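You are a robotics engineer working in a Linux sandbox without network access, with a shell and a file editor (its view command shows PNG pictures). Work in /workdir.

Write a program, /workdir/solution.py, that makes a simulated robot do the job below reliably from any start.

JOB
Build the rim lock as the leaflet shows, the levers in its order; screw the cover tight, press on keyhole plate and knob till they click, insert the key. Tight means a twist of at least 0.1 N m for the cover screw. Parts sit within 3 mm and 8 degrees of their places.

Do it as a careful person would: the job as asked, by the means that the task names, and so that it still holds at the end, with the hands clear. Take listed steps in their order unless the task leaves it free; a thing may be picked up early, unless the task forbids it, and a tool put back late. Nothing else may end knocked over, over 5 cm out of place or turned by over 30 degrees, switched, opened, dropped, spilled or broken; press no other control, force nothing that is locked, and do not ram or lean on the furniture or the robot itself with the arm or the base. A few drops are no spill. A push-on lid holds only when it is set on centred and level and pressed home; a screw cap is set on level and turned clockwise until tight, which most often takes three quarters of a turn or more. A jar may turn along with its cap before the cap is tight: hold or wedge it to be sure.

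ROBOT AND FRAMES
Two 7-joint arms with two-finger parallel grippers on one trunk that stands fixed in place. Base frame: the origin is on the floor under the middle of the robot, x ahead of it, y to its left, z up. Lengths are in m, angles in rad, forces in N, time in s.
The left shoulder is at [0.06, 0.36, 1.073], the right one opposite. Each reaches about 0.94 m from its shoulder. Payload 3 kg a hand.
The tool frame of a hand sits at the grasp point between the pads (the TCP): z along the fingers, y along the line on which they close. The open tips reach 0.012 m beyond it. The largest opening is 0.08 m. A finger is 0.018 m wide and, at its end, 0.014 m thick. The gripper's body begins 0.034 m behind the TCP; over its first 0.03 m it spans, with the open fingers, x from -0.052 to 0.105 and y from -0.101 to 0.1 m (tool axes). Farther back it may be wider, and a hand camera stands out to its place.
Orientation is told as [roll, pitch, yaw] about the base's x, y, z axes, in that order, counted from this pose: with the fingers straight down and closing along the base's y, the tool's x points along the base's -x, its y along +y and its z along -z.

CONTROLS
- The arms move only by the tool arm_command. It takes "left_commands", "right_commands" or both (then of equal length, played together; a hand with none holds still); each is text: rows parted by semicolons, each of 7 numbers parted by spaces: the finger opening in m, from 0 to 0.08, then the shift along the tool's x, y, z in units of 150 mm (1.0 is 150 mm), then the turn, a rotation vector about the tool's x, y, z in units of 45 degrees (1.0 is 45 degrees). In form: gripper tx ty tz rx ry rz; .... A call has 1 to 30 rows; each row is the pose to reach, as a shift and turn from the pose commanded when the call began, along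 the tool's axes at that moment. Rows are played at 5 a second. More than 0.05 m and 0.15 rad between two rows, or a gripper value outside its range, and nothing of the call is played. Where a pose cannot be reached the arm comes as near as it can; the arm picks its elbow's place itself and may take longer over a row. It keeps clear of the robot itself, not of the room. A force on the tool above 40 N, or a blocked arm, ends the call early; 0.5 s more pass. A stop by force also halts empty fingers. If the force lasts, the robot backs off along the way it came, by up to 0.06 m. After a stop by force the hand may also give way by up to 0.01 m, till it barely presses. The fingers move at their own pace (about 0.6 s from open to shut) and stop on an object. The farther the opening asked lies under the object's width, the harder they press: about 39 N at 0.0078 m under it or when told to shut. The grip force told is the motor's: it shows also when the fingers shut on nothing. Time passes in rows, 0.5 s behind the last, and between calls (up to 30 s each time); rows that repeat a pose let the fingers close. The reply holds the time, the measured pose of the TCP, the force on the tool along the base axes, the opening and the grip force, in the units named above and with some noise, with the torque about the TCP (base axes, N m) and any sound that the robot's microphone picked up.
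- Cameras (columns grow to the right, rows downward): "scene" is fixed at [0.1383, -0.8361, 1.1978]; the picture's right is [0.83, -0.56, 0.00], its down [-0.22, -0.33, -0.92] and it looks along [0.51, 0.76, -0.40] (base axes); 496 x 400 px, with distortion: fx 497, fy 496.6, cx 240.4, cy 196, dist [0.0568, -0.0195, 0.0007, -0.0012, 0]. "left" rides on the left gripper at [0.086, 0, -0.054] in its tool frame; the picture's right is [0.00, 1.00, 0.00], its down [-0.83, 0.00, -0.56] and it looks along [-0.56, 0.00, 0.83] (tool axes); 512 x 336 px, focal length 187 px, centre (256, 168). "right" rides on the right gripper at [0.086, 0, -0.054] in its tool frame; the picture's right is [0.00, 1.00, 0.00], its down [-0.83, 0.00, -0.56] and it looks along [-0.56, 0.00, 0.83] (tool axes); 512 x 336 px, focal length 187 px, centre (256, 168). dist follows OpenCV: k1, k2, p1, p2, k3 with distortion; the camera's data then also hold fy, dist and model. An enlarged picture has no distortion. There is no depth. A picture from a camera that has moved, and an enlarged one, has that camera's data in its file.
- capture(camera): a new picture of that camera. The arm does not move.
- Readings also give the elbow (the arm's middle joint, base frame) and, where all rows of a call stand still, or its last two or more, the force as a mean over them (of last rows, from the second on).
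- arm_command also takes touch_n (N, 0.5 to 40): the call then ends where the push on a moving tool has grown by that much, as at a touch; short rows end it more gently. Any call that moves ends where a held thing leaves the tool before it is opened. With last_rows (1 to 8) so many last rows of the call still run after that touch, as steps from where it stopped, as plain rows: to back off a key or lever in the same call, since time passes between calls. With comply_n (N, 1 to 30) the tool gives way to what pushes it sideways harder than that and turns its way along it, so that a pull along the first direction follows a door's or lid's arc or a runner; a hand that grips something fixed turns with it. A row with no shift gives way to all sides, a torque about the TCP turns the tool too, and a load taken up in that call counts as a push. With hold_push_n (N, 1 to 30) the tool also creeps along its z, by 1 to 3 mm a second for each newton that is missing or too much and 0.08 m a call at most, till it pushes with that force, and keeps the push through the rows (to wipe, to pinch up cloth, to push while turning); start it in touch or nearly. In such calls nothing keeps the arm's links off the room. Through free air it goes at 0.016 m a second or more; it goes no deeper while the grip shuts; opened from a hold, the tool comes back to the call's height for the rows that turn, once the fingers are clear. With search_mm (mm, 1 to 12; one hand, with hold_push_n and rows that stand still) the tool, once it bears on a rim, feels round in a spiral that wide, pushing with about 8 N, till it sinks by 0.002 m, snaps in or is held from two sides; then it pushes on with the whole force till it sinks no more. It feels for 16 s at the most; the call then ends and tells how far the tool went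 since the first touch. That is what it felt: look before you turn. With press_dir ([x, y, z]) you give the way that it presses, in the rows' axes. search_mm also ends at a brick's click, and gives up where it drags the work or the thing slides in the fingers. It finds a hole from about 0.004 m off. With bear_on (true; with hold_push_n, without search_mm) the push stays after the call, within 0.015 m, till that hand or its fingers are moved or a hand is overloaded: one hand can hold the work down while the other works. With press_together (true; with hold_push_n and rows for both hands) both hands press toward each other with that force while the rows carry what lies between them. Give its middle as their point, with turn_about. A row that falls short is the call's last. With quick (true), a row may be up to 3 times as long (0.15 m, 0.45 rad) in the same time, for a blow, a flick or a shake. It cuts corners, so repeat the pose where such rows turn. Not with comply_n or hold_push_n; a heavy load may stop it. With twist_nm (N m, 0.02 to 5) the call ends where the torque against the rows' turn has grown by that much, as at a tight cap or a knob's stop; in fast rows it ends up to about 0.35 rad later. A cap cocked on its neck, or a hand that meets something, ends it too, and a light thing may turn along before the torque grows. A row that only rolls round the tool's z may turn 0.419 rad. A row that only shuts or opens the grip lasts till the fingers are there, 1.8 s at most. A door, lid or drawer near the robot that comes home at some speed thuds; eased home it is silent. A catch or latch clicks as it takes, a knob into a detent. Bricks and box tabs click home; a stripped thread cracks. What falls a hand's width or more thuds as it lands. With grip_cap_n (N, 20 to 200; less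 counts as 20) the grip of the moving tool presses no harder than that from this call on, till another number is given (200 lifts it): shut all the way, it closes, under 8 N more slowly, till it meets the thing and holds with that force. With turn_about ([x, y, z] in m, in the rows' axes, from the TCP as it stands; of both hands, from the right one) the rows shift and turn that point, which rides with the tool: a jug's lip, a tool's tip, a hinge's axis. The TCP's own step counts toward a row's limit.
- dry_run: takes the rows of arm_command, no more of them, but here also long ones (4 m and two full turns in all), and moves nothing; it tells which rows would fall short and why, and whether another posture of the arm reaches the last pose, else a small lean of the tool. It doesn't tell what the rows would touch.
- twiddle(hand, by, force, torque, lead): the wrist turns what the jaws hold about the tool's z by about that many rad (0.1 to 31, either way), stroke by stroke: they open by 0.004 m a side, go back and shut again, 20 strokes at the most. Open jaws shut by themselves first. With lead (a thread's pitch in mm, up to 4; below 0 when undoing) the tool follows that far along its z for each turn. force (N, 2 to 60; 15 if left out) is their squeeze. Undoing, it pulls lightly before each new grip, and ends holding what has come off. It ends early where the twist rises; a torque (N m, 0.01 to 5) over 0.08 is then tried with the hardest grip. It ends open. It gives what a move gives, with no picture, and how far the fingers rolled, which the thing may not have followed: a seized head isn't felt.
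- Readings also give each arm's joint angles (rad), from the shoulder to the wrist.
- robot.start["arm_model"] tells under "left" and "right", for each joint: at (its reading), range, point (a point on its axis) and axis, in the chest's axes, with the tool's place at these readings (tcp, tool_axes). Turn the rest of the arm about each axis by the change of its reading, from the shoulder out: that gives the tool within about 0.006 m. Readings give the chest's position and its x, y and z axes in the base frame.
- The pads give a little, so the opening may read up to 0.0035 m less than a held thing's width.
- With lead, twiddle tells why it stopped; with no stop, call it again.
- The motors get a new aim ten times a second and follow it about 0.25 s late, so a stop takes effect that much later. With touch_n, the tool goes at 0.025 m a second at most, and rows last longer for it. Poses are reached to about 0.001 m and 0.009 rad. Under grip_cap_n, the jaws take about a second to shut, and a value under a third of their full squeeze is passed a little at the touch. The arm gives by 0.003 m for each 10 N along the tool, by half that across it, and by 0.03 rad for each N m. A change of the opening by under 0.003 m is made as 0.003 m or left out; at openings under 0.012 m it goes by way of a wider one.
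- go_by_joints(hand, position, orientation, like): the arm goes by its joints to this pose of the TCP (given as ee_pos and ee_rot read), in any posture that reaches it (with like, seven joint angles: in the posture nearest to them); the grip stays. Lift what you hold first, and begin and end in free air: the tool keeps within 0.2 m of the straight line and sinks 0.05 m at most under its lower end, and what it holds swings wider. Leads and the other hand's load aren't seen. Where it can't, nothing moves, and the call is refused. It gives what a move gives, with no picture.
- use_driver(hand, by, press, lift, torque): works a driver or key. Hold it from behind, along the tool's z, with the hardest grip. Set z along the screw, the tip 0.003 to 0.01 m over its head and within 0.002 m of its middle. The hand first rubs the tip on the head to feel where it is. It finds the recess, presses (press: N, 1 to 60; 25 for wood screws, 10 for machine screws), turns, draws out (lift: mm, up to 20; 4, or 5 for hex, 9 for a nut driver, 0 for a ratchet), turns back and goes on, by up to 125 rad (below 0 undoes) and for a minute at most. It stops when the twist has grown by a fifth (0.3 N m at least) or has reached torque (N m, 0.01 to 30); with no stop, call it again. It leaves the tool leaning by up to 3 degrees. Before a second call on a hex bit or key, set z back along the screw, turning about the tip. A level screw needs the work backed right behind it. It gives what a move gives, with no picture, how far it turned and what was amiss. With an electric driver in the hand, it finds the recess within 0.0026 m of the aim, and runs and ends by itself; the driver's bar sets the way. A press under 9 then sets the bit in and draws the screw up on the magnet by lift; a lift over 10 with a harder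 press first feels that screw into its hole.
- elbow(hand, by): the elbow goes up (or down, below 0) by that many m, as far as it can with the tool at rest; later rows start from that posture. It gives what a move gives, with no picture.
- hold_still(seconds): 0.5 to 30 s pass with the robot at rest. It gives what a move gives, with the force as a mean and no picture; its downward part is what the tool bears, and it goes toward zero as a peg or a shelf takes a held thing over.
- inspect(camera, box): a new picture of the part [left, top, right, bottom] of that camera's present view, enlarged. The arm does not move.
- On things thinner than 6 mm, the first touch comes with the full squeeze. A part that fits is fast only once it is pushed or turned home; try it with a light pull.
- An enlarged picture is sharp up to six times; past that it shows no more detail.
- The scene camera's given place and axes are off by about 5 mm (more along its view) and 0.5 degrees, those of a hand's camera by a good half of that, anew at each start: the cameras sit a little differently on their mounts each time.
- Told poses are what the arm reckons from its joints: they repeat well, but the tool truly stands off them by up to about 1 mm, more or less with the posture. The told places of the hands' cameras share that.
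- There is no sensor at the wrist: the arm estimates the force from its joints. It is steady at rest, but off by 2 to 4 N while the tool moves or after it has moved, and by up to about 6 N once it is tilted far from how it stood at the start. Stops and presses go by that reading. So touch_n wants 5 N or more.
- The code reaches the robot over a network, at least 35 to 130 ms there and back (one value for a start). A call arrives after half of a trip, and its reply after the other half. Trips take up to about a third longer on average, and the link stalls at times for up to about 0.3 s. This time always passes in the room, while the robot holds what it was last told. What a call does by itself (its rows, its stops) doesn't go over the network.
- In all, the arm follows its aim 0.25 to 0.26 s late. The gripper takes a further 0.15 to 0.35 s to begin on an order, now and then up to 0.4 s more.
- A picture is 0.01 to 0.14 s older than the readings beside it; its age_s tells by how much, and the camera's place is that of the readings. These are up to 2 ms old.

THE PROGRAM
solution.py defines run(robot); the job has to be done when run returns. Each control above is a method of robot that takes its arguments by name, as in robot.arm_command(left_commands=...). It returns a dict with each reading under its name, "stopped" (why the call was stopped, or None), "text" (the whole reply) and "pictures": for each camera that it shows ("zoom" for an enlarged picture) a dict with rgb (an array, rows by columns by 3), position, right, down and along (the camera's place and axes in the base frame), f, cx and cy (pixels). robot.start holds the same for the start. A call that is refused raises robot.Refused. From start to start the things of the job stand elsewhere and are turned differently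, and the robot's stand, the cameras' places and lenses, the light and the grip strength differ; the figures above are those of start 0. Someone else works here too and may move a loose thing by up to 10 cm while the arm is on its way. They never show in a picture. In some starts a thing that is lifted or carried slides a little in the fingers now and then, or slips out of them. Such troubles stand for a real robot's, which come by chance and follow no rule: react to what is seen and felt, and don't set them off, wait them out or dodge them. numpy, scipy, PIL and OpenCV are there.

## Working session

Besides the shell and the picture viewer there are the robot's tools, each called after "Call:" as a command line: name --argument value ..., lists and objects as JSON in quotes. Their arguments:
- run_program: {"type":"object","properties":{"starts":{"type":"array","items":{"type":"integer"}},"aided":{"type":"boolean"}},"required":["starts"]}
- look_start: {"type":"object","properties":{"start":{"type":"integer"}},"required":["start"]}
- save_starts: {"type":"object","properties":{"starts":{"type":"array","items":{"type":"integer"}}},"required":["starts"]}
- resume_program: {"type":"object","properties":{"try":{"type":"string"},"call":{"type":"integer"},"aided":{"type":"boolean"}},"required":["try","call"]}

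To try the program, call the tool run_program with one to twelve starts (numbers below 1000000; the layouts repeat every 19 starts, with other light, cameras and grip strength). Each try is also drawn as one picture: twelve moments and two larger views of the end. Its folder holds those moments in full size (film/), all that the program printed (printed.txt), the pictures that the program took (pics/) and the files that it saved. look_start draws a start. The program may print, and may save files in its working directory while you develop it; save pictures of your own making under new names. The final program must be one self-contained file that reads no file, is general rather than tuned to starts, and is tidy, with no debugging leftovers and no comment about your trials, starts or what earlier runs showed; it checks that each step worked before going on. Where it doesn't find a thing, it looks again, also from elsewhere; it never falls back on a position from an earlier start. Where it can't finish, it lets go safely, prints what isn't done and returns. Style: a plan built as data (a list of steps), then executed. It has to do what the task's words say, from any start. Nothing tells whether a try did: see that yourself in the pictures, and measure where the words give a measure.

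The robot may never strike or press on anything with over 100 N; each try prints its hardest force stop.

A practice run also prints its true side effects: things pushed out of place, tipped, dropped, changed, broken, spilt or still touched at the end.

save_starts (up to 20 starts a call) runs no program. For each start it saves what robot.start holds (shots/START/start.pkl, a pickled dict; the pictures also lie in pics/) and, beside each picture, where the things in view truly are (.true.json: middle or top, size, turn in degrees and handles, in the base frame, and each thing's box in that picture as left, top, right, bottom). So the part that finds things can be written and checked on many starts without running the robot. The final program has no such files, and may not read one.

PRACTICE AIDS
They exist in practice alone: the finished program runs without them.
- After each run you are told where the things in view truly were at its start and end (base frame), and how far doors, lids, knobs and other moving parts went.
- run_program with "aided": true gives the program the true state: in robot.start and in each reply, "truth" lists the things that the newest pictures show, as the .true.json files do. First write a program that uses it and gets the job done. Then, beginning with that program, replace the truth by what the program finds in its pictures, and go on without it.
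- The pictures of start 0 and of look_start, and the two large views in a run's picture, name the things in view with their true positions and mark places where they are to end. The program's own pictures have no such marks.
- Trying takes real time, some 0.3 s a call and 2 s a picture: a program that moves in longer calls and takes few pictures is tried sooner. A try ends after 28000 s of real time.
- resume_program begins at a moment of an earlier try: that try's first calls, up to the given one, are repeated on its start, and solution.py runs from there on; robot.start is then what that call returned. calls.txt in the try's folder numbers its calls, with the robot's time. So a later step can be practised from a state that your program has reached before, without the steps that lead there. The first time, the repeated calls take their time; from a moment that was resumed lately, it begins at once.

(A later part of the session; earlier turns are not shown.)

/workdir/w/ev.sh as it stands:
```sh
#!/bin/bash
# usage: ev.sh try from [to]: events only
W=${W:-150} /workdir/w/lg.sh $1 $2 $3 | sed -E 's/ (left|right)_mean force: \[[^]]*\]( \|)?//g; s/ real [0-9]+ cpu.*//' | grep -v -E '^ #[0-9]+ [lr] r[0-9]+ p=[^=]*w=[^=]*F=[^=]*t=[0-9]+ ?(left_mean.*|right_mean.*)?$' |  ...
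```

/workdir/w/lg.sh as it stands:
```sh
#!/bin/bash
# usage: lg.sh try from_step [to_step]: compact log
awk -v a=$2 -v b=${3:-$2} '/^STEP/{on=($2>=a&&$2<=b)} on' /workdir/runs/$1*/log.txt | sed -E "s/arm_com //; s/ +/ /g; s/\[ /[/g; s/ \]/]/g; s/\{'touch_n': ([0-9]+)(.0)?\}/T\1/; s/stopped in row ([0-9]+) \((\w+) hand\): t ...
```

Call:
run_program --starts '[36,37,38,39,40,41,42,43,44,45,46,47]' --aided true

```text
start 36: the program ran to its end; ended at 1633 s after 696 calls; force stops 1, the hardest at 40 N; side effects: none; picture: runs/032_start36/film.png
truly, at the start (base frame, m): rim lock case middle [0.77, -0.092, 0.758], turned -91.0 degrees; dead bolt middle [0.845, 0.121, 0.75], turned -55.0 degrees; red lever middle [0.678, 0.123, 0.757], turned -78.0 degrees; yellow lever middle [0.714, 0.236, 0.757], turned -78.0 degrees; green lever middle [0.621, 0.111, 0.757], turned -78.0 degrees; blue lever middle [0.657, 0.224, 0.757], turned -78.0 degrees; white lever middle [0.735, 0.134, 0.757], turned -78.0 degrees; bevelled latch middle [0.85, 0.248, 0.749], turned -83.0 degrees; brass follower middle [0.814, 0.337, 0.75], turned -110.0 degrees; latch spring middle [0.863, -0.249, 0.759], turned -90.0 degrees; copper link middle [0.819, -0.275, 0.758], turned -90.0 degrees; snib slide middle [0.863, -0.305, 0.758], turned -90.0 degrees; black lock cover middle [0.798, -0.466, 0.746], turned -60.0 degrees; square spindle middle [0.697, -0.239, 0.773], turned -90.0 degrees; brass rose middle [0.604, 0.214, 0.752], turned -78.0 degrees; long door key middle [0.699, -0.311, 0.786], turned -90.0 degrees
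truly, at the end (base frame, m): rim lock case middle [0.748, -0.099, 0.758], turned -93.0 degrees; dead bolt middle [0.733, -0.116, 0.756], turned -93.0 degrees; red lever middle [0.734, -0.103, 0.75], turned -93.0 degrees; yellow lever middle [0.734, -0.102, 0.753], turned -92.0 degrees; green lever middle [0.734, -0.103, 0.756], turned -94.0 degrees; blue lever middle [0.734, -0.103, 0.759], turned -93.0 degrees; white lever middle [0.734, -0.103, 0.762], turned -93.0 degrees; bevelled latch middle [0.77, -0.136, 0.755], turned -93.0 degrees; brass follower middle [0.783, -0.049, 0.756], turned -97.0 degrees; latch spring middle [0.772, -0.071, 0.75], turned 87.0 degrees; copper link middle [0.772, -0.069, 0.756], turned -93.0 degrees; snib slide middle [0.801, -0.128, 0.756], turned -93.0 degrees; black lock cover middle [0.748, -0.098, 0.773], turned -93.0 degrees; square spindle middle [0.665, -0.243, 0.773], turned -90.0 degrees; brass rose middle [0.604, 0.214, 0.752], turned -78.0 degrees; long door key middle [0.669, -0.315, 0.786], turned -90.0 degrees
fit lever 2: the fingers did not shut on the yellow lever
fit the first screw: the first screw does not lie still
tighten the first screw: the first screw did not get tight
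CRASH ^^^^^
  File "solution.py", line 962, in play
    stopped = self.order(self.robot.arm_command, **{f"{self.side}_commands": text}, **options)
  File "solution.py", line 902, in order
    return self.read(control(**arguments))["stopped"]
                     ~~~~~~~^^^^^^^^^^^^^
  File "solution.py", line 2178, in g
    if time.time()-T0>CAP[0]: CAP[0]=1e9; raise TimeoutError('real time cap')
                                          ^^^^^^^^^^^^^^^^^^^^^^^^^^^^^^^^^^^
TimeoutError: real time cap

FAILED 17
end 22:37 4828 s

start 37: the program ran to its end; ended at 1395 s after 721 calls; force stops 1, the hardest at 40 N; side effects: none; picture: runs/032_start37/film.png
truly, at the start (base frame, m): rim lock case middle [0.796, -0.062, 0.758], turned -93.0 degrees; dead bolt middle [0.84, 0.128, 0.75], turned -75.0 degrees; red lever middle [0.669, 0.156, 0.757], turned -93.0 degrees; yellow lever middle [0.732, 0.257, 0.757], turned -93.0 degrees; green lever middle [0.611, 0.159, 0.757], turned -93.0 degrees; blue lever middle [0.674, 0.26, 0.757], turned -93.0 degrees; white lever middle [0.727, 0.154, 0.757], turned -93.0 degrees; bevelled latch middle [0.938, 0.28, 0.749], turned -110.0 degrees; brass follower middle [0.812, 0.372, 0.75], turned -70.0 degrees; latch spring middle [0.866, -0.249, 0.759], turned -90.0 degrees; copper link middle [0.822, -0.276, 0.758], turned -90.0 degrees; snib slide middle [0.867, -0.305, 0.758], turned -90.0 degrees; black lock cover middle [0.736, -0.449, 0.746], turned -51.0 degrees; square spindle middle [0.7, -0.24, 0.773], turned -90.0 degrees; brass rose middle [0.62, 0.263, 0.752], turned -93.0 degrees; long door key middle [0.703, -0.312, 0.786], turned -90.0 degrees
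truly, at the end (base frame, m): rim lock case middle [0.754, -0.076, 0.758], turned -94.0 degrees; dead bolt middle [0.739, -0.093, 0.756], turned -93.0 degrees; red lever middle [0.74, -0.08, 0.75], turned -93.0 degrees; yellow lever middle [0.739, -0.081, 0.753], turned -93.0 degrees; blue lever middle [0.74, -0.08, 0.759], turned -93.0 degrees; white lever middle [0.74, -0.08, 0.762], turned -93.0 degrees; bevelled latch middle [0.776, -0.116, 0.755], turned -94.0 degrees; brass follower middle [0.79, -0.029, 0.756], turned -94.0 degrees; snib slide middle [0.807, -0.105, 0.756], turned -94.0 degrees; black lock cover middle [0.754, -0.076, 0.773], turned -93.0 degrees; square spindle middle [0.663, -0.244, 0.773], turned -90.0 degrees; brass rose middle [0.62, 0.263, 0.752], turned -93.0 degrees; long door key middle [0.665, -0.317, 0.786], turned -90.0 degrees; cover screw middle [0.604, -0.244, 0.756], turned -90.0 degrees; cover screw middle [0.709, -0.126, 0.765], turned -102.0 degrees; keyhole plate middle [0.732, -0.314, 0.759], turned -90.0 degrees
fit the latch: the fingers met something on their way to the latch
fit the latch: the fingers met something on their way to the latch
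fit the latch: the fingers met something on their way to the latch
fit the latch: the fingers met something on their way to the latch
fit the bolt: the bolt slipped out of the right hand
tighten the first screw: the left arm was stopped on its way
tighten the first screw: the right arm was stopped on its way
tighten the first screw: the right arm was stopped on its way
FAILED 17
fit the second screw: the right arm was stopped on its way
fit the second screw: the right arm was stopped on its way
fit the second screw: the right arm was stopped on its way
fit the second screw: the right arm was stopped on its way
fit the second screw: the right arm was stopped on its way
fit the second screw: the right arm was stopped on its way
fit the second screw: the right arm was stopped on its way
fit the second screw: the right arm was stopped on its way
FAILED 18
while standing back: the right arm was stopped on its way
end 22:16 3649 s

start 38: the program ran to its end; ended at 1630 s after 650 calls; force stops 0; side effects: none; picture: runs/032_start38/film.png
truly, at the start (base frame, m): rim lock case middle [0.783, -0.074, 0.758], turned -69.0 degrees; dead bolt middle [0.858, 0.135, 0.75], turned -96.0 degrees; red lever middle [0.678, 0.149, 0.757], turned -101.0 degrees; yellow lever middle [0.755, 0.239, 0.757], turned -101.0 degrees; green lever middle [0.621, 0.16, 0.757], turned -101.0 degrees; blue lever middle [0.698, 0.251, 0.757], turned -101.0 degrees; white lever middle [0.735, 0.137, 0.757], turned -101.0 degrees; bevelled latch middle [0.845, 0.304, 0.749], turned -95.0 degrees; brass follower middle [0.657, 0.389, 0.75], turned -71.0 degrees; copper link middle [0.785, -0.282, 0.758], turned -92.0 degrees; snib slide middle [0.828, -0.314, 0.758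], turned -92.0 degrees; black lock cover middle [0.698, -0.454, 0.746], turned -82.0 degrees; square spindle middle [0.664, -0.242, 0.773], turned -92.0 degrees; brass rose middle [0.646, 0.261, 0.752], turned -101.0 degrees; long door key middle [0.664, -0.315, 0.786], turned -92.0 degrees; keyhole plate middle [0.73, -0.315, 0.759], turned -92.0 degrees
truly, at the end (base frame, m): rim lock case middle [0.742, -0.09, 0.758], turned -70.0 degrees; dead bolt middle [0.735, -0.112, 0.756], turned -70.0 degrees; red lever middle [0.731, -0.099, 0.75], turned -70.0 degrees; yellow lever middle [0.731, -0.099, 0.753], turned -70.0 degrees; green lever middle [0.731, -0.099, 0.756], turned -70.0 degrees; blue lever middle [0.731, -0.1, 0.759], turned -70.0 degrees; white lever middle [0.731, -0.1, 0.762], turned -70.0 degrees; bevelled latch middle [0.778, -0.117, 0.755], turned -71.0 degrees; brass follower middle [0.756, -0.032, 0.756], turned -73.0 degrees; copper link middle [0.754, -0.055, 0.756], turned -70.0 degrees; snib slide middle [0.802, -0.096, 0.756], turned -70.0 degrees; black lock cover middle [0.742, -0.09, 0.773], turned -71.0 degrees; square spindle middle [0.664, -0.242, 0.773], turned -92.0 degrees; brass rose middle [0.646, 0.261, 0.752], turned -101.0 degrees; long door key middle [0.664, -0.315, 0.786], turned -92.0 degrees; cover screw middle [0.604, -0.241, 0.756], turned -92.0 degrees
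fit lever 1: the red lever slipped out of the left hand
tighten the first screw: the first screw did not get tight
CRASH ^^^^^
  File "solution.py", line 962, in play
    stopped = self.order(self.robot.arm_command, **{f"{self.side}_commands": text}, **options)
  File "solution.py", line 902, in order
    return self.read(control(**arguments))["stopped"]
                     ~~~~~~~^^^^^^^^^^^^^
  File "solution.py", line 2178, in g
    if time.time()-T0>CAP[0]: CAP[0]=1e9; raise TimeoutError('real time cap')
                                          ^^^^^^^^^^^^^^^^^^^^^^^^^^^^^^^^^^^
TimeoutError: real time cap

FAILED 17
end 22:39 4931 s

start 39: the program ran to its end; ended at 1406 s after 785 calls; force stops 1, the hardest at 40 N; side effects: none; picture: runs/032_start39/film.png
truly, at the start (base frame, m): rim lock case middle [0.776, -0.053, 0.758], turned -98.0 degrees; dead bolt middle [0.883, 0.146, 0.75], turned -90.0 degrees; red lever middle [0.692, 0.163, 0.757], turned -84.0 degrees; yellow lever middle [0.74, 0.272, 0.757], turned -84.0 degrees; green lever middle [0.635, 0.157, 0.757], turned -84.0 degrees; blue lever middle [0.682, 0.267, 0.757], turned -84.0 degrees; white lever middle [0.75, 0.169, 0.757], turned -84.0 degrees; bevelled latch middle [0.838, 0.286, 0.749], turned -107.0 degrees; brass follower middle [0.694, 0.355, 0.75], turned -78.0 degrees; latch spring middle [0.839, -0.237, 0.759], turned -88.0 degrees; copper link middle [0.796, -0.265, 0.758], turned -88.0 degrees; snib slide middle [0.841, -0.293, 0.758], turned -88.0 degrees; black lock cover middle [0.838, -0.444, 0.746], turned -75.0 degrees; square spindle middle [0.672, -0.234, 0.773], turned -88.0 degrees; brass rose middle [0.628, 0.261, 0.752],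 turned -84.0 degrees; long door key middle [0.677, -0.306, 0.786], turned -88.0 degrees
truly, at the end (base frame, m): rim lock case middle [0.745, -0.065, 0.758], turned -99.0 degrees; dead bolt middle [0.729, -0.08, 0.756], turned -99.0 degrees; red lever middle [0.731, -0.067, 0.75], turned -99.0 degrees; yellow lever middle [0.73, -0.067, 0.753], turned -99.0 degrees; green lever middle [0.731, -0.067, 0.756], turned -99.0 degrees; blue lever middle [0.73, -0.067, 0.759], turned -99.0 degrees; white lever middle [0.73, -0.067, 0.762], turned -99.0 degrees; bevelled latch middle [0.764, -0.106, 0.755], turned -100.0 degrees; brass follower middle [0.786, -0.02, 0.756], turned -99.0 degrees; latch spring middle [0.771, -0.039, 0.75], turned -99.0 degrees; copper link middle [0.773, -0.04, 0.756], turned -99.0 degrees; snib slide middle [0.795, -0.099, 0.756], turned -99.0 degrees; black lock cover middle [0.745, -0.064, 0.773], turned -98.0 degrees; square spindle middle [0.664, -0.235, 0.773], turned -88.0 degrees; brass rose middle [0.628, 0.261, 0.752], turned -84.0 degrees; long door key middle [0.669, -0.308, 0.786], turned -88.0 degrees
fit the latch: the latch slipped out of the right hand
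fit the first screw: the fingers did not shut on the first screw
fit the first screw: no way to take the first screw to its place
fit the first screw: no way to take the first screw to its place
fit the first screw: no way to take the first screw to its place
fit the first screw: no way to take the first screw to its place
fit the first screw: no way to take the first screw to its place
fit the first screw: no way to take the first screw to its place
fit the first screw: no way to take the first screw to its place
FAILED 16
tighten the first screw: no way to take the first screw to its place
tighten the first screw: the right arm was stopped on its way
tighten the first screw: the right arm was stopped on its way
FAILED 17
while standing back: the right arm was stopped on its way
end 22:07 3028 s

start 40: the program ran to its end; ended at 1561 s after 661 calls; force stops 1, the hardest at 40 N; side effects: none; picture: runs/032_start40/film.png
truly, at the start (base frame, m): rim lock case middle [0.799, -0.084, 0.758], turned -80.0 degrees; dead bolt middle [0.84, 0.127, 0.75], turned -102.0 degrees; red lever middle [0.673, 0.142, 0.757], turned -101.0 degrees; yellow lever middle [0.75, 0.233, 0.757], turned -101.0 degrees; green lever middle [0.616, 0.154, 0.757], turned -101.0 degrees; blue lever middle [0.694, 0.244, 0.757], turned -101.0 degrees; white lever middle [0.73, 0.131, 0.757], turned -101.0 degrees; bevelled latch middle [0.916, 0.222, 0.749], turned -80.0 degrees; brass follower middle [0.809, 0.383, 0.75], turned -62.0 degrees; latch spring middle [0.862, -0.264, 0.759], turned -92.0 degrees; copper link middle [0.817, -0.288, 0.758], turned -92.0 degrees; snib slide middle [0.86, -0.32, 0.758], turned -92.0 degrees; black lock cover middle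 [0.691, -0.456, 0.746], turned -102.0 degrees; square spindle middle [0.696, -0.248, 0.773], turned -92.0 degrees; brass rose middle [0.641, 0.255, 0.752], turned -101.0 degrees; long door key middle [0.696, -0.32, 0.786], turned -92.0 degrees
truly, at the end (base frame, m): rim lock case middle [0.756, -0.098, 0.758], turned -80.0 degrees; dead bolt middle [0.746, -0.119, 0.756], turned -80.0 degrees; red lever middle [0.744, -0.106, 0.75], turned -79.0 degrees; yellow lever middle [0.744, -0.106, 0.753], turned -79.0 degrees; green lever middle [0.744, -0.106, 0.756], turned -79.0 degrees; blue lever middle [0.744, -0.106, 0.759], turned -79.0 degrees; white lever middle [0.744, -0.106, 0.762], turned -79.0 degrees; bevelled latch middle [0.787, -0.131, 0.755], turned -80.0 degrees; brass follower middle [0.779, -0.043, 0.756], turned -79.0 degrees; black lock cover middle [0.756, -0.098, 0.773], turned -80.0 degrees; square spindle middle [0.669, -0.252, 0.773], turned -92.0 degrees; brass rose middle [0.641, 0.255, 0.752], turned -101.0 degrees; long door key middle [0.669, -0.325, 0.786], turned -92.0 degrees; cover screw middle [0.706, -0.044, 0.765], turned -74.0 degrees; cover screw middle [0.725, -0.157, 0.765], turned -104.0 degrees; keyhole plate middle [0.735, -0.324, 0.759], turned -92.0 degrees
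fit the follower: the fingers did not shut on the follower
CRASH ^^^^^
  File "solution.py", line 962, in play
    stopped = self.order(self.robot.arm_command, **{f"{self.side}_commands": text}, **options)
  File "solution.py", line 902, in order
    return self.read(control(**arguments))["stopped"]
                     ~~~~~~~^^^^^^^^^^^^^
  File "solution.py", line 2178, in g
    if time.time()-T0>CAP[0]: CAP[0]=1e9; raise TimeoutError('real time cap')
                                          ^^^^^^^^^^^^^^^^^^^^^^^^^^^^^^^^^^^
TimeoutError: real time cap

FAILED 19
end 22:37 4923 s

start 41: the program ran to its end; ended at 1662 s after 699 calls; force stops 1, the hardest at 40 N; side effects: none; picture: runs/032_start41/film.png
truly, at the start (base frame, m): rim lock case middle [0.796, -0.085, 0.758], turned -98.0 degrees; dead bolt middle [0.892, 0.138, 0.75], turned -83.0 degrees; red lever middle [0.691, 0.138, 0.757], turned -94.0 degrees; yellow lever middle [0.757, 0.237, 0.757], turned -94.0 degrees; green lever middle [0.634, 0.142, 0.757], turned -94.0 degrees; blue lever middle [0.699, 0.241, 0.757], turned -94.0 degrees; white lever middle [0.749, 0.133, 0.757], turned -94.0 degrees; bevelled latch middle [0.823, 0.235, 0.749], turned -86.0 degrees; brass follower middle [0.742, 0.399, 0.75], turned -116.0 degrees; latch spring middle [0.868, -0.252, 0.759], turned -91.0 degrees; copper link middle [0.824, -0.277, 0.758], turned -91.0 degrees; snib slide middle [0.867, -0.308, 0.758], turned -91.0 degrees; black lock cover middle [0.825, -0.431, 0.746], turned -93.0 degrees; square spindle middle [0.703, -0.238, 0.773], turned -91.0 degrees; brass rose middle [0.645, 0.245, 0.752], turned -94.0 degrees; long door key middle [0.703, -0.31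, 0.786], turned -91.0 degrees
truly, at the end (base frame, m): rim lock case middle [0.755, -0.098, 0.758], turned -102.0 degrees; dead bolt middle [0.737, -0.112, 0.756], turned -102.0 degrees; red lever middle [0.74, -0.099, 0.75], turned -102.0 degrees; yellow lever middle [0.74, -0.099, 0.753], turned -102.0 degrees; green lever middle [0.74, -0.099, 0.756], turned -102.0 degrees; blue lever middle [0.74, -0.099, 0.759], turned -102.0 degrees; white lever middle [0.741, -0.099, 0.762], turned -102.0 degrees; bevelled latch middle [0.771, -0.139, 0.755], turned -103.0 degrees; brass follower middle [0.797, -0.055, 0.756], turned -104.0 degrees; latch spring middle [0.782, -0.074, 0.75], turned -102.0 degrees; copper link middle [0.783, -0.073, 0.756], turned -102.0 degrees; snib slide middle [0.803, -0.134, 0.756], turned -102.0 degrees; black lock cover middle [0.755, -0.097, 0.773], turned -102.0 degrees; square spindle middle [0.668, -0.242, 0.773], turned -91.0 degrees; brass rose middle [0.645, 0.245, 0.752], turned -94.0 degrees; long door key middle [0.669, -0.314, 0.786], turned -91.0 degrees
fit lever 5: the white lever slipped out of the left hand
fit lever 5: the white lever is not where it was
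fit lever 5: the fingers did not shut on the white lever
tighten the first screw: the first screw did not get tight
CRASH ^^^^^
  File "solution.py", line 962, in play
    stopped = self.order(self.robot.arm_command, **{f"{self.side}_commands": text}, **options)
  File "solution.py", line 902, in order
    return self.read(control(**arguments))["stopped"]
                     ~~~~~~~^^^^^^^^^^^^^
  File "solution.py", line 2178, in g
    if time.time()-T0>CAP[0]: CAP[0]=1e9; raise TimeoutError('real time cap')
                                          ^^^^^^^^^^^^^^^^^^^^^^^^^^^^^^^^^^^
TimeoutError: real time cap

FAILED 17
end 22:39 4949 s

start 42: the program ran to its end; ended at 1718 s after 694 calls; force stops 0; side effects: none; picture: runs/032_start42/film.png
truly, at the start (base frame, m): rim lock case middle [0.809, -0.077, 0.758], turned -89.0 degrees; dead bolt middle [0.877, 0.139, 0.75], turned -102.0 degrees; red lever middle [0.702, 0.142, 0.757], turned -80.0 degrees; yellow lever middle [0.74, 0.254, 0.757], turned -80.0 degrees; green lever middle [0.645, 0.131, 0.757], turned -80.0 degrees; blue lever middle [0.683, 0.244, 0.757], turned -80.0 degrees; white lever middle [0.759, 0.152, 0.757], turned -80.0 degrees; bevelled latch middle [0.839, 0.328, 0.749], turned -72.0 degrees; brass follower middle [0.697, 0.351, 0.75], turned -94.0 degrees; latch spring middle [0.847, -0.26, 0.759], turned -94.0 degrees; copper link middle [0.801, -0.283, 0.758], turned -94.0 degrees; snib slide middle [0.843, -0.316, 0.758], turned -94.0 degrees; black lock cover middle [0.707, -0.473, 0.746], turned -80.0 degrees; square spindle middle [0.682, -0.24, 0.773], turned -94.0 degrees; brass rose middle [0.63, 0.234, 0.752], turned -80.0 degrees;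 long door key middle [0.679, -0.312, 0.786], turned -93.0 degrees
truly, at the end (base frame, m): rim lock case middle [0.77, -0.092, 0.758], turned -88.0 degrees; dead bolt middle [0.756, -0.112, 0.756], turned -87.0 degrees; red lever middle [0.755, -0.098, 0.75], turned -88.0 degrees; yellow lever middle [0.756, -0.098, 0.753], turned -88.0 degrees; green lever middle [0.756, -0.098, 0.756], turned -88.0 degrees; blue lever middle [0.756, -0.098, 0.759], turned -88.0 degrees; white lever middle [0.756, -0.098, 0.762], turned -88.0 degrees; bevelled latch middle [0.796, -0.129, 0.755], turned -88.0 degrees; brass follower middle [0.8, -0.041, 0.756], turned -89.0 degrees; latch spring middle [0.79, -0.064, 0.75], turned -88.0 degrees; copper link middle [0.791, -0.062, 0.756], turned -87.0 degrees; snib slide middle [0.825, -0.116, 0.756], turned -88.0 degrees; black lock cover middle [0.769, -0.092, 0.773], turned -88.0 degrees; square spindle middle [0.67, -0.241, 0.773], turned -94.0 degrees; brass rose middle [0.63, 0.234, 0.752], turned -80.0 degrees; long door key middle [0.667, -0.312, 0.786], turned -94.0 degrees
fit the follower: the follower is not where it was
fit the cover: the cover was not in the hand as it was taken
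fit the first screw: the first screw does not lie still
fit the first screw: the first screw does not lie still
CRASH ^^^^^
  File "solution.py", line 962, in play
    stopped = self.order(self.robot.arm_command, **{f"{self.side}_commands": text}, **options)
  File "solution.py", line 902, in order
    return self.read(control(**arguments))["stopped"]
                     ~~~~~~~^^^^^^^^^^^^^
  File "solution.py", line 2178, in g
    if time.time()-T0>CAP[0]: CAP[0]=1e9; raise TimeoutError('real time cap')
                                          ^^^^^^^^^^^^^^^^^^^^^^^^^^^^^^^^^^^
TimeoutError: real time cap

FAILED 17
end 22:36 4813 s

start 43: the program ran to its end; ended at 1752 s after 703 calls; force stops 2, the hardest at 40 N; side effects: none; picture: runs/032_start43/film.png
truly, at the start (base frame, m): rim lock case middle [0.806, -0.089, 0.758], turned -94.0 degrees; dead bolt middle [0.867, 0.099, 0.75], turned -95.0 degrees; red lever middle [0.683, 0.146, 0.757], turned -97.0 degrees; yellow lever middle [0.753, 0.243, 0.757], turned -97.0 degrees; green lever middle [0.625, 0.153, 0.757], turned -97.0 degrees; blue lever middle [0.695, 0.25, 0.757], turned -97.0 degrees; white lever middle [0.74, 0.139, 0.757], turned -97.0 degrees; bevelled latch middle [0.839, 0.264, 0.749], turned -93.0 degrees; brass follower middle [0.842, 0.393, 0.75], turned -104.0 degrees; latch spring middle [0.863, -0.249, 0.759], turned -90.0 degrees; copper link middle [0.819, -0.275, 0.758], turned -90.0 degrees; snib slide middle [0.863, -0.305, 0.758], turned -90.0 degrees; black lock cover middle [0.793, -0.444, 0.746], turned -80.0 degrees; square spindle middle [0.697, -0.239, 0.773], turned -90.0 degrees; brass rose middle [0.641, 0.256, 0.752], turned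 -97.0 degrees; long door key middle [0.699, -0.311, 0.786], turned -90.0 degrees
truly, at the end (base frame, m): rim lock case middle [0.764, -0.103, 0.758], turned -94.0 degrees; dead bolt middle [0.801, 0.121, 0.75], turned -85.0 degrees; red lever middle [0.751, -0.107, 0.747], turned -93.0 degrees; yellow lever middle [0.751, -0.107, 0.75], turned -93.0 degrees; green lever middle [0.751, -0.107, 0.753], turned -92.0 degrees; blue lever middle [0.751, -0.107, 0.756], turned -92.0 degrees; white lever middle [0.751, -0.107, 0.759], turned -92.0 degrees; bevelled latch middle [0.787, -0.142, 0.755], turned -94.0 degrees; brass follower middle [0.8, -0.055, 0.756], turned -93.0 degrees; latch spring middle [0.788, -0.076, 0.75], turned 86.0 degrees; copper link middle [0.789, -0.075, 0.756], turned -93.0 degrees; snib slide middle [0.817, -0.132, 0.756], turned -94.0 degrees; black lock cover middle [0.764, -0.103, 0.773], turned -94.0 degrees; square spindle middle [0.667, -0.243, 0.773], turned -90.0 degrees; brass rose middle [0.641, 0.256, 0.752], turned -97.0 degrees; long door key middle [0.669, -0.316, 0.786], turned -90.0 degrees
fit the bolt: the bolt does not lie still
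fit the bolt: the bolt does not lie still
fit the bolt: the bolt does not lie still
fit the bolt: the bolt does not lie still
fit the bolt: the bolt does not lie still
fit the bolt: the bolt does not lie still
fit the bolt: the bolt does not lie still
fit the bolt: the bolt does not lie still
FAILED 8
fit the cover: the cover is not where it was
tighten the first screw: the first screw did not get tight
CRASH ^^^^^
  File "solution.py", line 962, in play
    stopped = self.order(self.robot.arm_command, **{f"{self.side}_commands": text}, **options)
  File "solution.py", line 902, in order
    return self.read(control(**arguments))["stopped"]
                     ~~~~~~~^^^^^^^^^^^^^
  File "solution.py", line 2178, in g
    if time.time()-T0>CAP[0]: CAP[0]=1e9; raise TimeoutError('real time cap')
                                          ^^^^^^^^^^^^^^^^^^^^^^^^^^^^^^^^^^^
TimeoutError: real time cap

FAILED 17
end 22:35 4804 s

start 44: the program ran to its end; ended at 1632 s after 693 calls; force stops 0; side effects: none; picture: runs/032_start44/film.png
truly, at the start (base frame, m): rim lock case middle [0.798, -0.064, 0.758], turned -101.0 degrees; dead bolt middle [0.823, 0.133, 0.75], turned -95.0 degrees; red lever middle [0.7, 0.166, 0.757], turned -91.0 degrees; yellow lever middle [0.759, 0.269, 0.757], turned -91.0 degrees; green lever middle [0.642, 0.167, 0.757], turned -91.0 degrees; blue lever middle [0.701, 0.27, 0.757], turned -91.0 degrees; white lever middle [0.758, 0.165, 0.757], turned -91.0 degrees; bevelled latch middle [0.897, 0.198, 0.749], turned -104.0 degrees; brass follower middle [0.641, 0.349, 0.75], turned -82.0 degrees; latch spring middle [0.838, -0.265, 0.759], turned -91.0 degrees; copper link middle [0.793, -0.29, 0.758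], turned -91.0 degrees; snib slide middle [0.837, -0.321, 0.758], turned -91.0 degrees; black lock cover middle [0.759, -0.458, 0.746], turned -103.0 degrees; square spindle middle [0.672, -0.253, 0.773], turned -91.0 degrees; brass rose middle [0.647, 0.271, 0.752], turned -91.0 degrees; long door key middle [0.673, -0.325, 0.786], turned -91.0 degrees
truly, at the end (base frame, m): rim lock case middle [0.757, -0.081, 0.758], turned -101.0 degrees; dead bolt middle [0.739, -0.096, 0.756], turned -101.0 degrees; red lever middle [0.742, -0.083, 0.75], turned -100.0 degrees; yellow lever middle [0.742, -0.083, 0.753], turned -101.0 degrees; green lever middle [0.742, -0.083, 0.756], turned -101.0 degrees; blue lever middle [0.743, -0.083, 0.759], turned -100.0 degrees; white lever middle [0.743, -0.083, 0.762], turned -100.0 degrees; bevelled latch middle [0.774, -0.123, 0.755], turned -101.0 degrees; brass follower middle [0.798, -0.038, 0.756], turned -99.0 degrees; latch spring middle [0.784, -0.058, 0.75], turned -101.0 degrees; copper link middle [0.784, -0.057, 0.756], turned -101.0 degrees; snib slide middle [0.805, -0.117, 0.756], turned -101.0 degrees; black lock cover middle [0.757, -0.081, 0.773], turned -100.0 degrees; square spindle middle [0.672, -0.253, 0.773], turned -91.0 degrees; brass rose middle [0.647, 0.271, 0.752], turned -91.0 degrees; long door key middle [0.676, -0.325, 0.786], turned -91.0 degrees
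fit the second screw: the second screw does not lie still
fit the second screw: the fingers met something on their way to the second screw
fit the second screw: no way to take the second screw to its place
CRASH ^^^^^
  File "solution.py", line 962, in play
    stopped = self.order(self.robot.arm_command, **{f"{self.side}_commands": text}, **options)
  File "solution.py", line 902, in order
    return self.read(control(**arguments))["stopped"]
                     ~~~~~~~^^^^^^^^^^^^^
  File "solution.py", line 2178, in g
    if time.time()-T0>CAP[0]: CAP[0]=1e9; raise TimeoutError('real time cap')
                                          ^^^^^^^^^^^^^^^^^^^^^^^^^^^^^^^^^^^
TimeoutError: real time cap

FAILED 19
end 22:36 4883 s

start 45: the program ran to its end; ended at 1632 s after 664 calls; force stops 1, the hardest at 40 N; side effects: none; picture: runs/032_start45/film.png
truly, at the start (base frame, m): rim lock case middle [0.785, -0.073, 0.758], turned -89.0 degrees; dead bolt middle [0.825, 0.121, 0.75], turned -120.0 degrees; red lever middle [0.67, 0.131, 0.757], turned -96.0 degrees; yellow lever middle [0.738, 0.229, 0.757], turned -96.0 degrees; green lever middle [0.612, 0.137, 0.757], turned -96.0 degrees; blue lever middle [0.68, 0.235, 0.757], turned -96.0 degrees; white lever middle [0.727, 0.126, 0.757], turned -96.0 degrees; bevelled latch middle [0.858, 0.248, 0.749], turned -123.0 degrees; brass follower middle [0.856, 0.376, 0.75], turned -52.0 degrees; latch spring middle [0.85, -0.227, 0.759], turned -90.0 degrees; copper link middle [0.806, -0.252, 0.758], turned -90.0 degrees; snib slide middle [0.85, -0.283, 0.758], turned -90.0 degrees; black lock cover middle [0.672, -0.454, 0.746], turned -65.0 degrees; square spindle middle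 [0.684, -0.216, 0.773], turned -90.0 degrees; brass rose middle [0.626, 0.24, 0.752], turned -96.0 degrees; long door key middle [0.686, -0.288, 0.786], turned -90.0 degrees
truly, at the end (base frame, m): rim lock case middle [0.745, -0.086, 0.758], turned -91.0 degrees; dead bolt middle [0.731, -0.104, 0.756], turned -91.0 degrees; red lever middle [0.732, -0.09, 0.75], turned -90.0 degrees; yellow lever middle [0.732, -0.09, 0.753], turned -90.0 degrees; green lever middle [0.732, -0.09, 0.756], turned -90.0 degrees; blue lever middle [0.732, -0.091, 0.759], turned -90.0 degrees; white lever middle [0.732, -0.09, 0.762], turned -90.0 degrees; bevelled latch middle [0.769, -0.124, 0.755], turned -91.0 degrees; brass follower middle [0.779, -0.036, 0.756], turned -90.0 degrees; latch spring middle [0.768, -0.059, 0.75], turned 89.0 degrees; copper link middle [0.769, -0.057, 0.756], turned -91.0 degrees; snib slide middle [0.83, -0.286, 0.758], turned -90.0 degrees; black lock cover middle [0.745, -0.085, 0.773], turned -91.0 degrees; square spindle middle [0.664, -0.22, 0.773], turned -90.0 degrees; brass rose middle [0.626, 0.24, 0.752], turned -96.0 degrees; long door key middle [0.665, -0.293, 0.786], turned -90.0 degrees
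fit the snib: the snib does not lie still
fit the snib: the snib does not lie still
fit the snib: the snib does not lie still
fit the snib: the snib does not lie still
fit the snib: the snib does not lie still
fit the snib: the snib does not lie still
fit the snib: the snib does not lie still
fit the snib: the snib does not lie still
FAILED 6
fit lever 4: the blue lever slipped out of the right hand
tighten the first screw: the first screw did not get tight
CRASH ^^^^^
  File "solution.py", line 962, in play
    stopped = self.order(self.robot.arm_command, **{f"{self.side}_commands": text}, **options)
  File "solution.py", line 902, in order
    return self.read(control(**arguments))["stopped"]
                     ~~~~~~~^^^^^^^^^^^^^
  File "solution.py", line 2178, in g
    if time.time()-T0>CAP[0]: CAP[0]=1e9; raise TimeoutError('real time cap')
                                          ^^^^^^^^^^^^^^^^^^^^^^^^^^^^^^^^^^^
TimeoutError: real time cap

FAILED 17
end 22:37 4863 s

start 46: the program ran to its end; ended at 934 s after 590 calls; force stops 0; side effects: none; picture: runs/032_start46/film.png
truly, at the start (base frame, m): rim lock case middle [0.799, -0.078, 0.758], turned -91.0 degrees; dead bolt middle [0.876, 0.116, 0.75], turned -90.0 degrees; red lever middle [0.677, 0.131, 0.757], turned -95.0 degrees; yellow lever middle [0.745, 0.229, 0.757], turned -95.0 degrees; green lever middle [0.619, 0.136, 0.757], turned -95.0 degrees; blue lever middle [0.687, 0.234, 0.757], turned -95.0 degrees; white lever middle [0.735, 0.125, 0.757], turned -95.0 degrees; bevelled latch middle [0.877, 0.299, 0.749], turned -77.0 degrees; brass follower middle [0.747, 0.37, 0.75], turned -110.0 degrees; latch spring middle [0.828, -0.243, 0.759], turned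 -87.0 degrees; copper link middle [0.786, -0.271, 0.758], turned -87.0 degrees; snib slide middle [0.831, -0.299, 0.758], turned -87.0 degrees; black lock cover middle [0.804, -0.483, 0.746], turned -72.0 degrees; square spindle middle [0.662, -0.242, 0.773], turned -87.0 degrees; brass rose middle [0.633, 0.239, 0.752], turned -95.0 degrees; long door key middle [0.668, -0.314, 0.786], turned -87.0 degrees
truly, at the end (base frame, m): rim lock case middle [0.747, -0.092, 0.758], turned -89.0 degrees; dead bolt middle [0.733, -0.11, 0.756], turned -89.0 degrees; red lever middle [0.677, 0.131, 0.757], turned -95.0 degrees; yellow lever middle [0.745, 0.229, 0.757], turned -95.0 degrees; green lever middle [0.619, 0.136, 0.757], turned -95.0 degrees; blue lever middle [0.687, 0.234, 0.757], turned -95.0 degrees; white lever middle [0.735, 0.125, 0.757], turned -95.0 degrees; bevelled latch middle [0.772, -0.129, 0.755], turned -89.0 degrees; brass follower middle [0.778, -0.041, 0.756], turned -92.0 degrees; latch spring middle [0.769, -0.064, 0.75], turned 91.0 degrees; copper link middle [0.768, -0.062, 0.756], turned -89.0 degrees; snib slide middle [0.802, -0.117, 0.756], turned -90.0 degrees; black lock cover middle [0.804, -0.483, 0.746], turned -72.0 degrees; square spindle middle [0.661, -0.242, 0.773], turned -87.0 degrees; brass rose middle [0.633, 0.239, 0.752], turned -95.0 degrees; long door key middle [0.667, -0.314, 0.786], turned -87.0 degrees
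fit the follower: the follower slipped out of the left hand
fit lever 1: no way to put the red lever in its place
fit lever 1: no way to put the red lever in its place
fit lever 1: no way to put the red lever in its place
fit lever 1: no way to put the red lever in its place
fit lever 1: no way to put the red lever in its place
fit lever 1: no way to put the red lever in its place
fit lever 1: the case was not found
fit lever 1: no way to put the red lever in its place
FAILED 10
fit lever 2: no way to put the yellow lever in its place
fit lever 2: no way to put the yellow lever in its place
fit lever 2: no way to put the yellow lever in its place
fit lever 2: no way to put the yellow lever in its place
fit lever 2: no way to put the yellow lever in its place
fit lever 2: no way to put the yellow lever in its place
fit lever 2: the case was not found
fit lever 2: no way to put the yellow lever in its place
FAILED 11
end 21:46 1842 s

start 47: the program ran to its end; ended at 1572 s after 729 calls; force stops 0; side effects: none; picture: runs/032_start47/film.png
truly, at the start (base frame, m): rim lock case middle [0.773, -0.051, 0.758], turned -92.0 degrees; dead bolt middle [0.891, 0.114, 0.75], turned -90.0 degrees; red lever middle [0.709, 0.13, 0.757], turned -92.0 degrees; yellow lever middle [0.769, 0.232, 0.757], turned -92.0 degrees; green lever middle [0.651, 0.131, 0.757], turned -92.0 degrees; blue lever middle [0.711, 0.234, 0.757], turned -92.0 degrees; white lever middle [0.767, 0.128, 0.757], turned -92.0 degrees; bevelled latch middle [0.906, 0.303, 0.749], turned -78.0 degrees; brass follower middle [0.676, 0.36, 0.75], turned -86.0 degrees; latch spring middle [0.849, -0.226, 0.759], turned -90.0 degrees; copper link middle [0.805, -0.252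, 0.758], turned -90.0 degrees; snib slide middle [0.848, -0.282, 0.758], turned -90.0 degrees; black lock cover middle [0.749, -0.467, 0.746], turned -55.0 degrees; square spindle middle [0.683, -0.215, 0.773], turned -90.0 degrees; brass rose middle [0.657, 0.235, 0.752], turned -92.0 degrees; long door key middle [0.684, -0.288, 0.786], turned -90.0 degrees
truly, at the end (base frame, m): rim lock case middle [0.739, -0.063, 0.758], turned -93.0 degrees; dead bolt middle [0.725, -0.08, 0.756], turned -93.0 degrees; red lever middle [0.725, -0.067, 0.75], turned -93.0 degrees; yellow lever middle [0.726, -0.067, 0.753], turned -93.0 degrees; green lever middle [0.726, -0.067, 0.756], turned -93.0 degrees; blue lever middle [0.726, -0.067, 0.759], turned -93.0 degrees; white lever middle [0.726, -0.067, 0.762], turned -93.0 degrees; bevelled latch middle [0.762, -0.102, 0.755], turned -93.0 degrees; brass follower middle [0.774, -0.014, 0.756], turned -93.0 degrees; latch spring middle [0.763, -0.036, 0.75], turned 87.0 degrees; copper link middle [0.763, -0.035, 0.756], turned -92.0 degrees; snib slide middle [0.793, -0.092, 0.756], turned -93.0 degrees; black lock cover middle [0.739, -0.062, 0.773], turned -93.0 degrees; square spindle middle [0.78, -0.014, 0.771], turned -3.0 degrees; brass rose middle [0.657, 0.235, 0.752], turned -92.0 degrees; long door key middle [0.664, -0.291, 0.786], turned -90.0 degrees
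CRASH 1056, in look
    return self.picture(self.enlarged(self.window(around)))
                        ~~~~~~~~~~~~~^^^^^^^^^^^^^^^^^^^^^
  File "solution.py", line 1041, in enlarged
    reply = self.robot.inspect(camera=self.side, box=[int(v) for v in (*corner, *(corner + size))])
  File "solution.py", line 2178, in g
    if time.time()-T0>CAP[0]: CAP[0]=1e9; raise TimeoutError('real time cap')
                                          ^^^^^^^^^^^^^^^^^^^^^^^^^^^^^^^^^^^
TimeoutError: real time cap

FAILED 21
end 22:35 4810 s
```

```bash
cd /workdir; W=260 w/ev.sh 032_start36 17 17 | cut -c1-260 | head -70
```

```text
STEP 17 tighten the first screw
 #583 r r6 T12 p=[708.8 -148.9 795.8] w=18.7 F=[-2.7 1.3 -0.6] t=928
 #584 r r11 T5 p=[709.2 -149.4 781.5] w=18.7 F=[-1.7 0.4 -0.8] t=931 TOUCH@11
 #587 hold_st r r1 {'seconds': 0.5} p=[708.3 -150.3 781.6] w=9.9 F=[-1.3 -0.6 -0.8] t=999
 fit150 view_lock closed p=[746.34 -94.45 742.2] yaw -93.3 tilt 0.3 share 0.41 n 275 d0=[-5. -3.42 -0.34] [-0.16 -0.03 -1.52]
 fit151 measure_screw screw p=[707.5 -150.6 761.86] yaw -91.7 tilt 0.4 share 0.65 n 148 d0=[0.29 0.25 -0.38] [-0.01 0.59 0.]
 #599 r r5 T12 p=[708.4 -149.9 796.2] w=18.7 F=[-2.1 1.1 -1.1] t=1021
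 #600 r r11 T5 p=[708.9 -149.7 781.4] w=18.7 F=[-1.3 -0.9 -0.4] t=1024 TOUCH@11
 #602 twiddle r r1 {'hand': 'right', 'by': 30.787608005179976, 'force': 60, 'torque': 0.2, 'lead': 0.05} p=[708.6 -149.5 781.6] w=17.7 F=[-1.6 -0.3 -1.1] t=1091 fingers rolled: 18.326 | strokes: 7
 stopped= None ['stopped', 'text', 't', 'chest position', 'chest axes', 'stops so far', 'fingers rolled', 'strokes', 'truth', 'pictures'] [0.01, -0.06, -0.11]
 fit153 view_lock closed p=[745.82 -94.64 742.05] yaw -92.9 tilt 0.5 share 0.39 n 269 d0=[-4.72 -3.17 -0.41] [-0.14 -0.24 -1.63]
 fit154 measure_screw screw p=[706.87 -151.75 757.99] yaw -91.3 tilt 0.6 share 0.91 n 84 d0=[1.24 -0.04 -4.21] [-0.07 0.69 0.]
 #613 r r5 T12 p=[707.1 -150.6 795.8] w=17.7 F=[-2.6 0.2 0.8] t=1112
 #614 r r11 T5 p=[707.5 -150.6 781.6] w=17.7 F=[-1.7 -0.7 0.5] t=1115 TOUCH@11
 #617 twiddle r r1 {'hand': 'right', 'by': 30.787608005179976, 'force': 60, 'torque': 0.2, 'lead': 0.05} p=[707.2 -150.6 782.5] w=17.2 F=[-1.4 0.2 0.2] t=1178 fingers rolled: 15.184 | strokes: 6
 stopped= None ['stopped', 'text', 't', 'chest position', 'chest axes', 'stops so far', 'fingers rolled', 'strokes', 'truth', 'pictures'] [0.27, -0.07, -0.08]
 fit157 measure_screw screw p=[706.03 -150.5 758.61] yaw -91.8 tilt 0.7 share 0.72 n 123 d0=[0.52 0.25 -3.6] [0.23 0.83 0.]
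 #628 r r5 T12 p=[707.5 -149.6 795.8] w=20.3 F=[-1.7 -1. 0.7] t=1199
 #629 r r11 T5 p=[707.8 -149.8 781.6] w=20.3 F=[-3.3 -1.2 3.8] t=1202
 #633 twiddle r r1 {'hand': 'right', 'by': 30.787608005179976, 'force': 60, 'torque': 0.2, 'lead': 0.05} p=[707.6 -151.5 782.8] w=17.2 F=[-1.8 -0.4 -1.1] t=1275 fingers rolled: 18.326 | strokes: 7
 stopped= None ['stopped', 'text', 't', 'chest position', 'chest axes', 'stops so far', 'fingers rolled', 'strokes', 'truth', 'pictures'] [0.17, -0.08, -0.19]
 fit159 view_lock closed p=[744.68 -94.52 741.91] yaw -93.2 tilt 0.6 share 0.42 n 280 d0=[-4.61 -3.79 -0.63] [-0.29 -0.14 -1.24]
 fit160 measure_screw screw p=[705.69 -150.98 758.16] yaw -91.9 tilt 0.5 share 0.60 n 105 d0=[1.12 -0.1 -4.25] [0.01 0.65 0.]
 #644 r r5 T12 p=[707. -150.1 796.] w=20.0 F=[-2.4 0. -0.7] t=1297
 #645 r r11 T5 p=[706.5 -150. 781.5] w=20.0 F=[-2.3 1.3 -0.8] t=1300 TOUCH@11
 #649 twiddle r r1 {'hand': 'right', 'by': 30.787608005179976, 'force': 60, 'torque': 0.2, 'lead': 0.05} p=[705.7 -150.8 783.1] w=17.2 F=[-1.1 0.7 0.3] t=1364 fingers rolled: 15.184 | strokes: 6
 stopped= None ['stopped', 'text', 't', 'chest position', 'chest axes', 'stops so far', 'fingers rolled', 'strokes', 'truth', 'pictures'] [0.08, -0.07, -0.09]
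 fit162 view_lock closed p=[744.27 -94.12 742.07] yaw -94.3 tilt 0.6 share 0.44 n 299 d0=[-4.86 -3.55 -0.47] [-0.2 -0.2 -1.8]
 fit163 measure_screw screw p=[704.71 -150.11 758.48] yaw -92.5 tilt 0.4 share 0.58 n 105 d0=[0.8 0.14 -3.9] [0.3 0.55 0.]
 #660 r r5 T12 p=[705.2 -149.5 796.5] w=20.0 F=[-1.5 -0.5 -1.5] t=1386
 #661 r r11 T5 p=[705.8 -149.9 781.5] w=20.0 F=[-2. -1.7 -1.3] t=1389 TOUCH@11
 #664 twiddle r r1 {'hand': 'right', 'by': 30.787608005179976, 'force': 60, 'torque': 0.2, 'lead': 0.05} p=[705.8 -150.5 782.9] w=17.2 F=[-2.4 0.3 -1.4] t=1452 fingers rolled: 15.184 | strokes: 6
 stopped= None ['stopped', 'text', 't', 'chest position', 'chest axes', 'stops so far', 'fingers rolled', 'strokes', 'truth', 'pictures'] [0.17, -0.11, -0.22]
 fit166 measure_screw screw p=[704.07 -149.3 758.61] yaw -92.9 tilt 0.7 share 0.64 n 112 d0=[0.37 0.25 -3.53] [0.35 0.87 0.]
 #675 r r5 T12 p=[705. -147.5 796.8] w=20.0 F=[-1.4 1. -0.5] t=1473
 #676 r r11 T5 p=[705. -148. 781.5] w=20.0 F=[-1.1 -1.2 -1.2] t=1476 TOUCH@11
 #679 twiddle r r1 {'hand': 'right', 'by': 30.787608005179976, 'force': 60, 'torque': 0.2, 'lead': 0.05} p=[705. -148.5 782.7] w=17.2 F=[-3.1 1. -1.] t=1539 fingers rolled: 15.184 | strokes: 6
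 stopped= None ['stopped', 'text', 't', 'chest position', 'chest axes', 'stops so far', 'fingers rolled', 'strokes', 'truth', 'pictures'] [0.13, -0.13, -0.08]
 fit168 view_lock closed p=[743.8 -94.14 741.92] yaw -94.6 tilt 0.7 share 0.49 n 327 d0=[-4.64 -3.51 -0.66] [-0.27 -0.29 -1.46]
 fit169 measure_screw screw p=[703.57 -149.37 758.55] yaw -93.1 tilt 0.5 share 0.61 n 109 d0=[0.68 0.09 -3.83] [0.28 0.62 0.]
PRINT tighten the first screw: the first screw did not get tight
 #690 r r5 T12 p=[704.7 -148.5 795.9] w=20.0 F=[-2.4 0.9 -0.2] t=1560
 #691 r r11 T5 p=[704.6 -148.7 781.4] w=20.0 F=[-2. 1.2 -0.4] t=1563 TOUCH@11
 #693 twiddle r r1 {'hand': 'right', 'by': 30.787608005179976, 'force': 60, 'torque': 0.2, 'lead': 0.05} p=[704.4 -148.2 782.8] w=17.2 F=[-2.1 1.4 -1.4] t=1626 fingers rolled: 15.184 | strokes: 6
 stopped= None ['stopped', 'text', 't', 'chest position', 'chest axes', 'stops so far', 'fingers rolled', 'strokes', 'truth', 'pictures'] [0.12, -0.1, -0.09]
PRINT CRASH ^^^^^
 File "solution.py", line 962, in play
 stopped = self.order(self.robot.arm_command, **{f"{self.side}_commands": text}, **options)
 File "solution.py", line 902, in order
 return self.read(control(**arguments))["stopped"]
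 ~~~~~~~^^^^^^^^^^^^^
 File "solution.py", line 2178, in g
 if time.time()-T0>CAP[0]: CAP[0]=1e9; raise TimeoutError('real time cap')
 ^^^^^^^^^^^^^^^^^^^^^^^^^^^^^^^^^^^
TimeoutError: real time cap
PRINT FAILED 17
END 22:37:19 {'arm_command': 1779, 'inspect': 256, 'capture': 10, 'hold_still': 10, 'twiddle': 2117}
```

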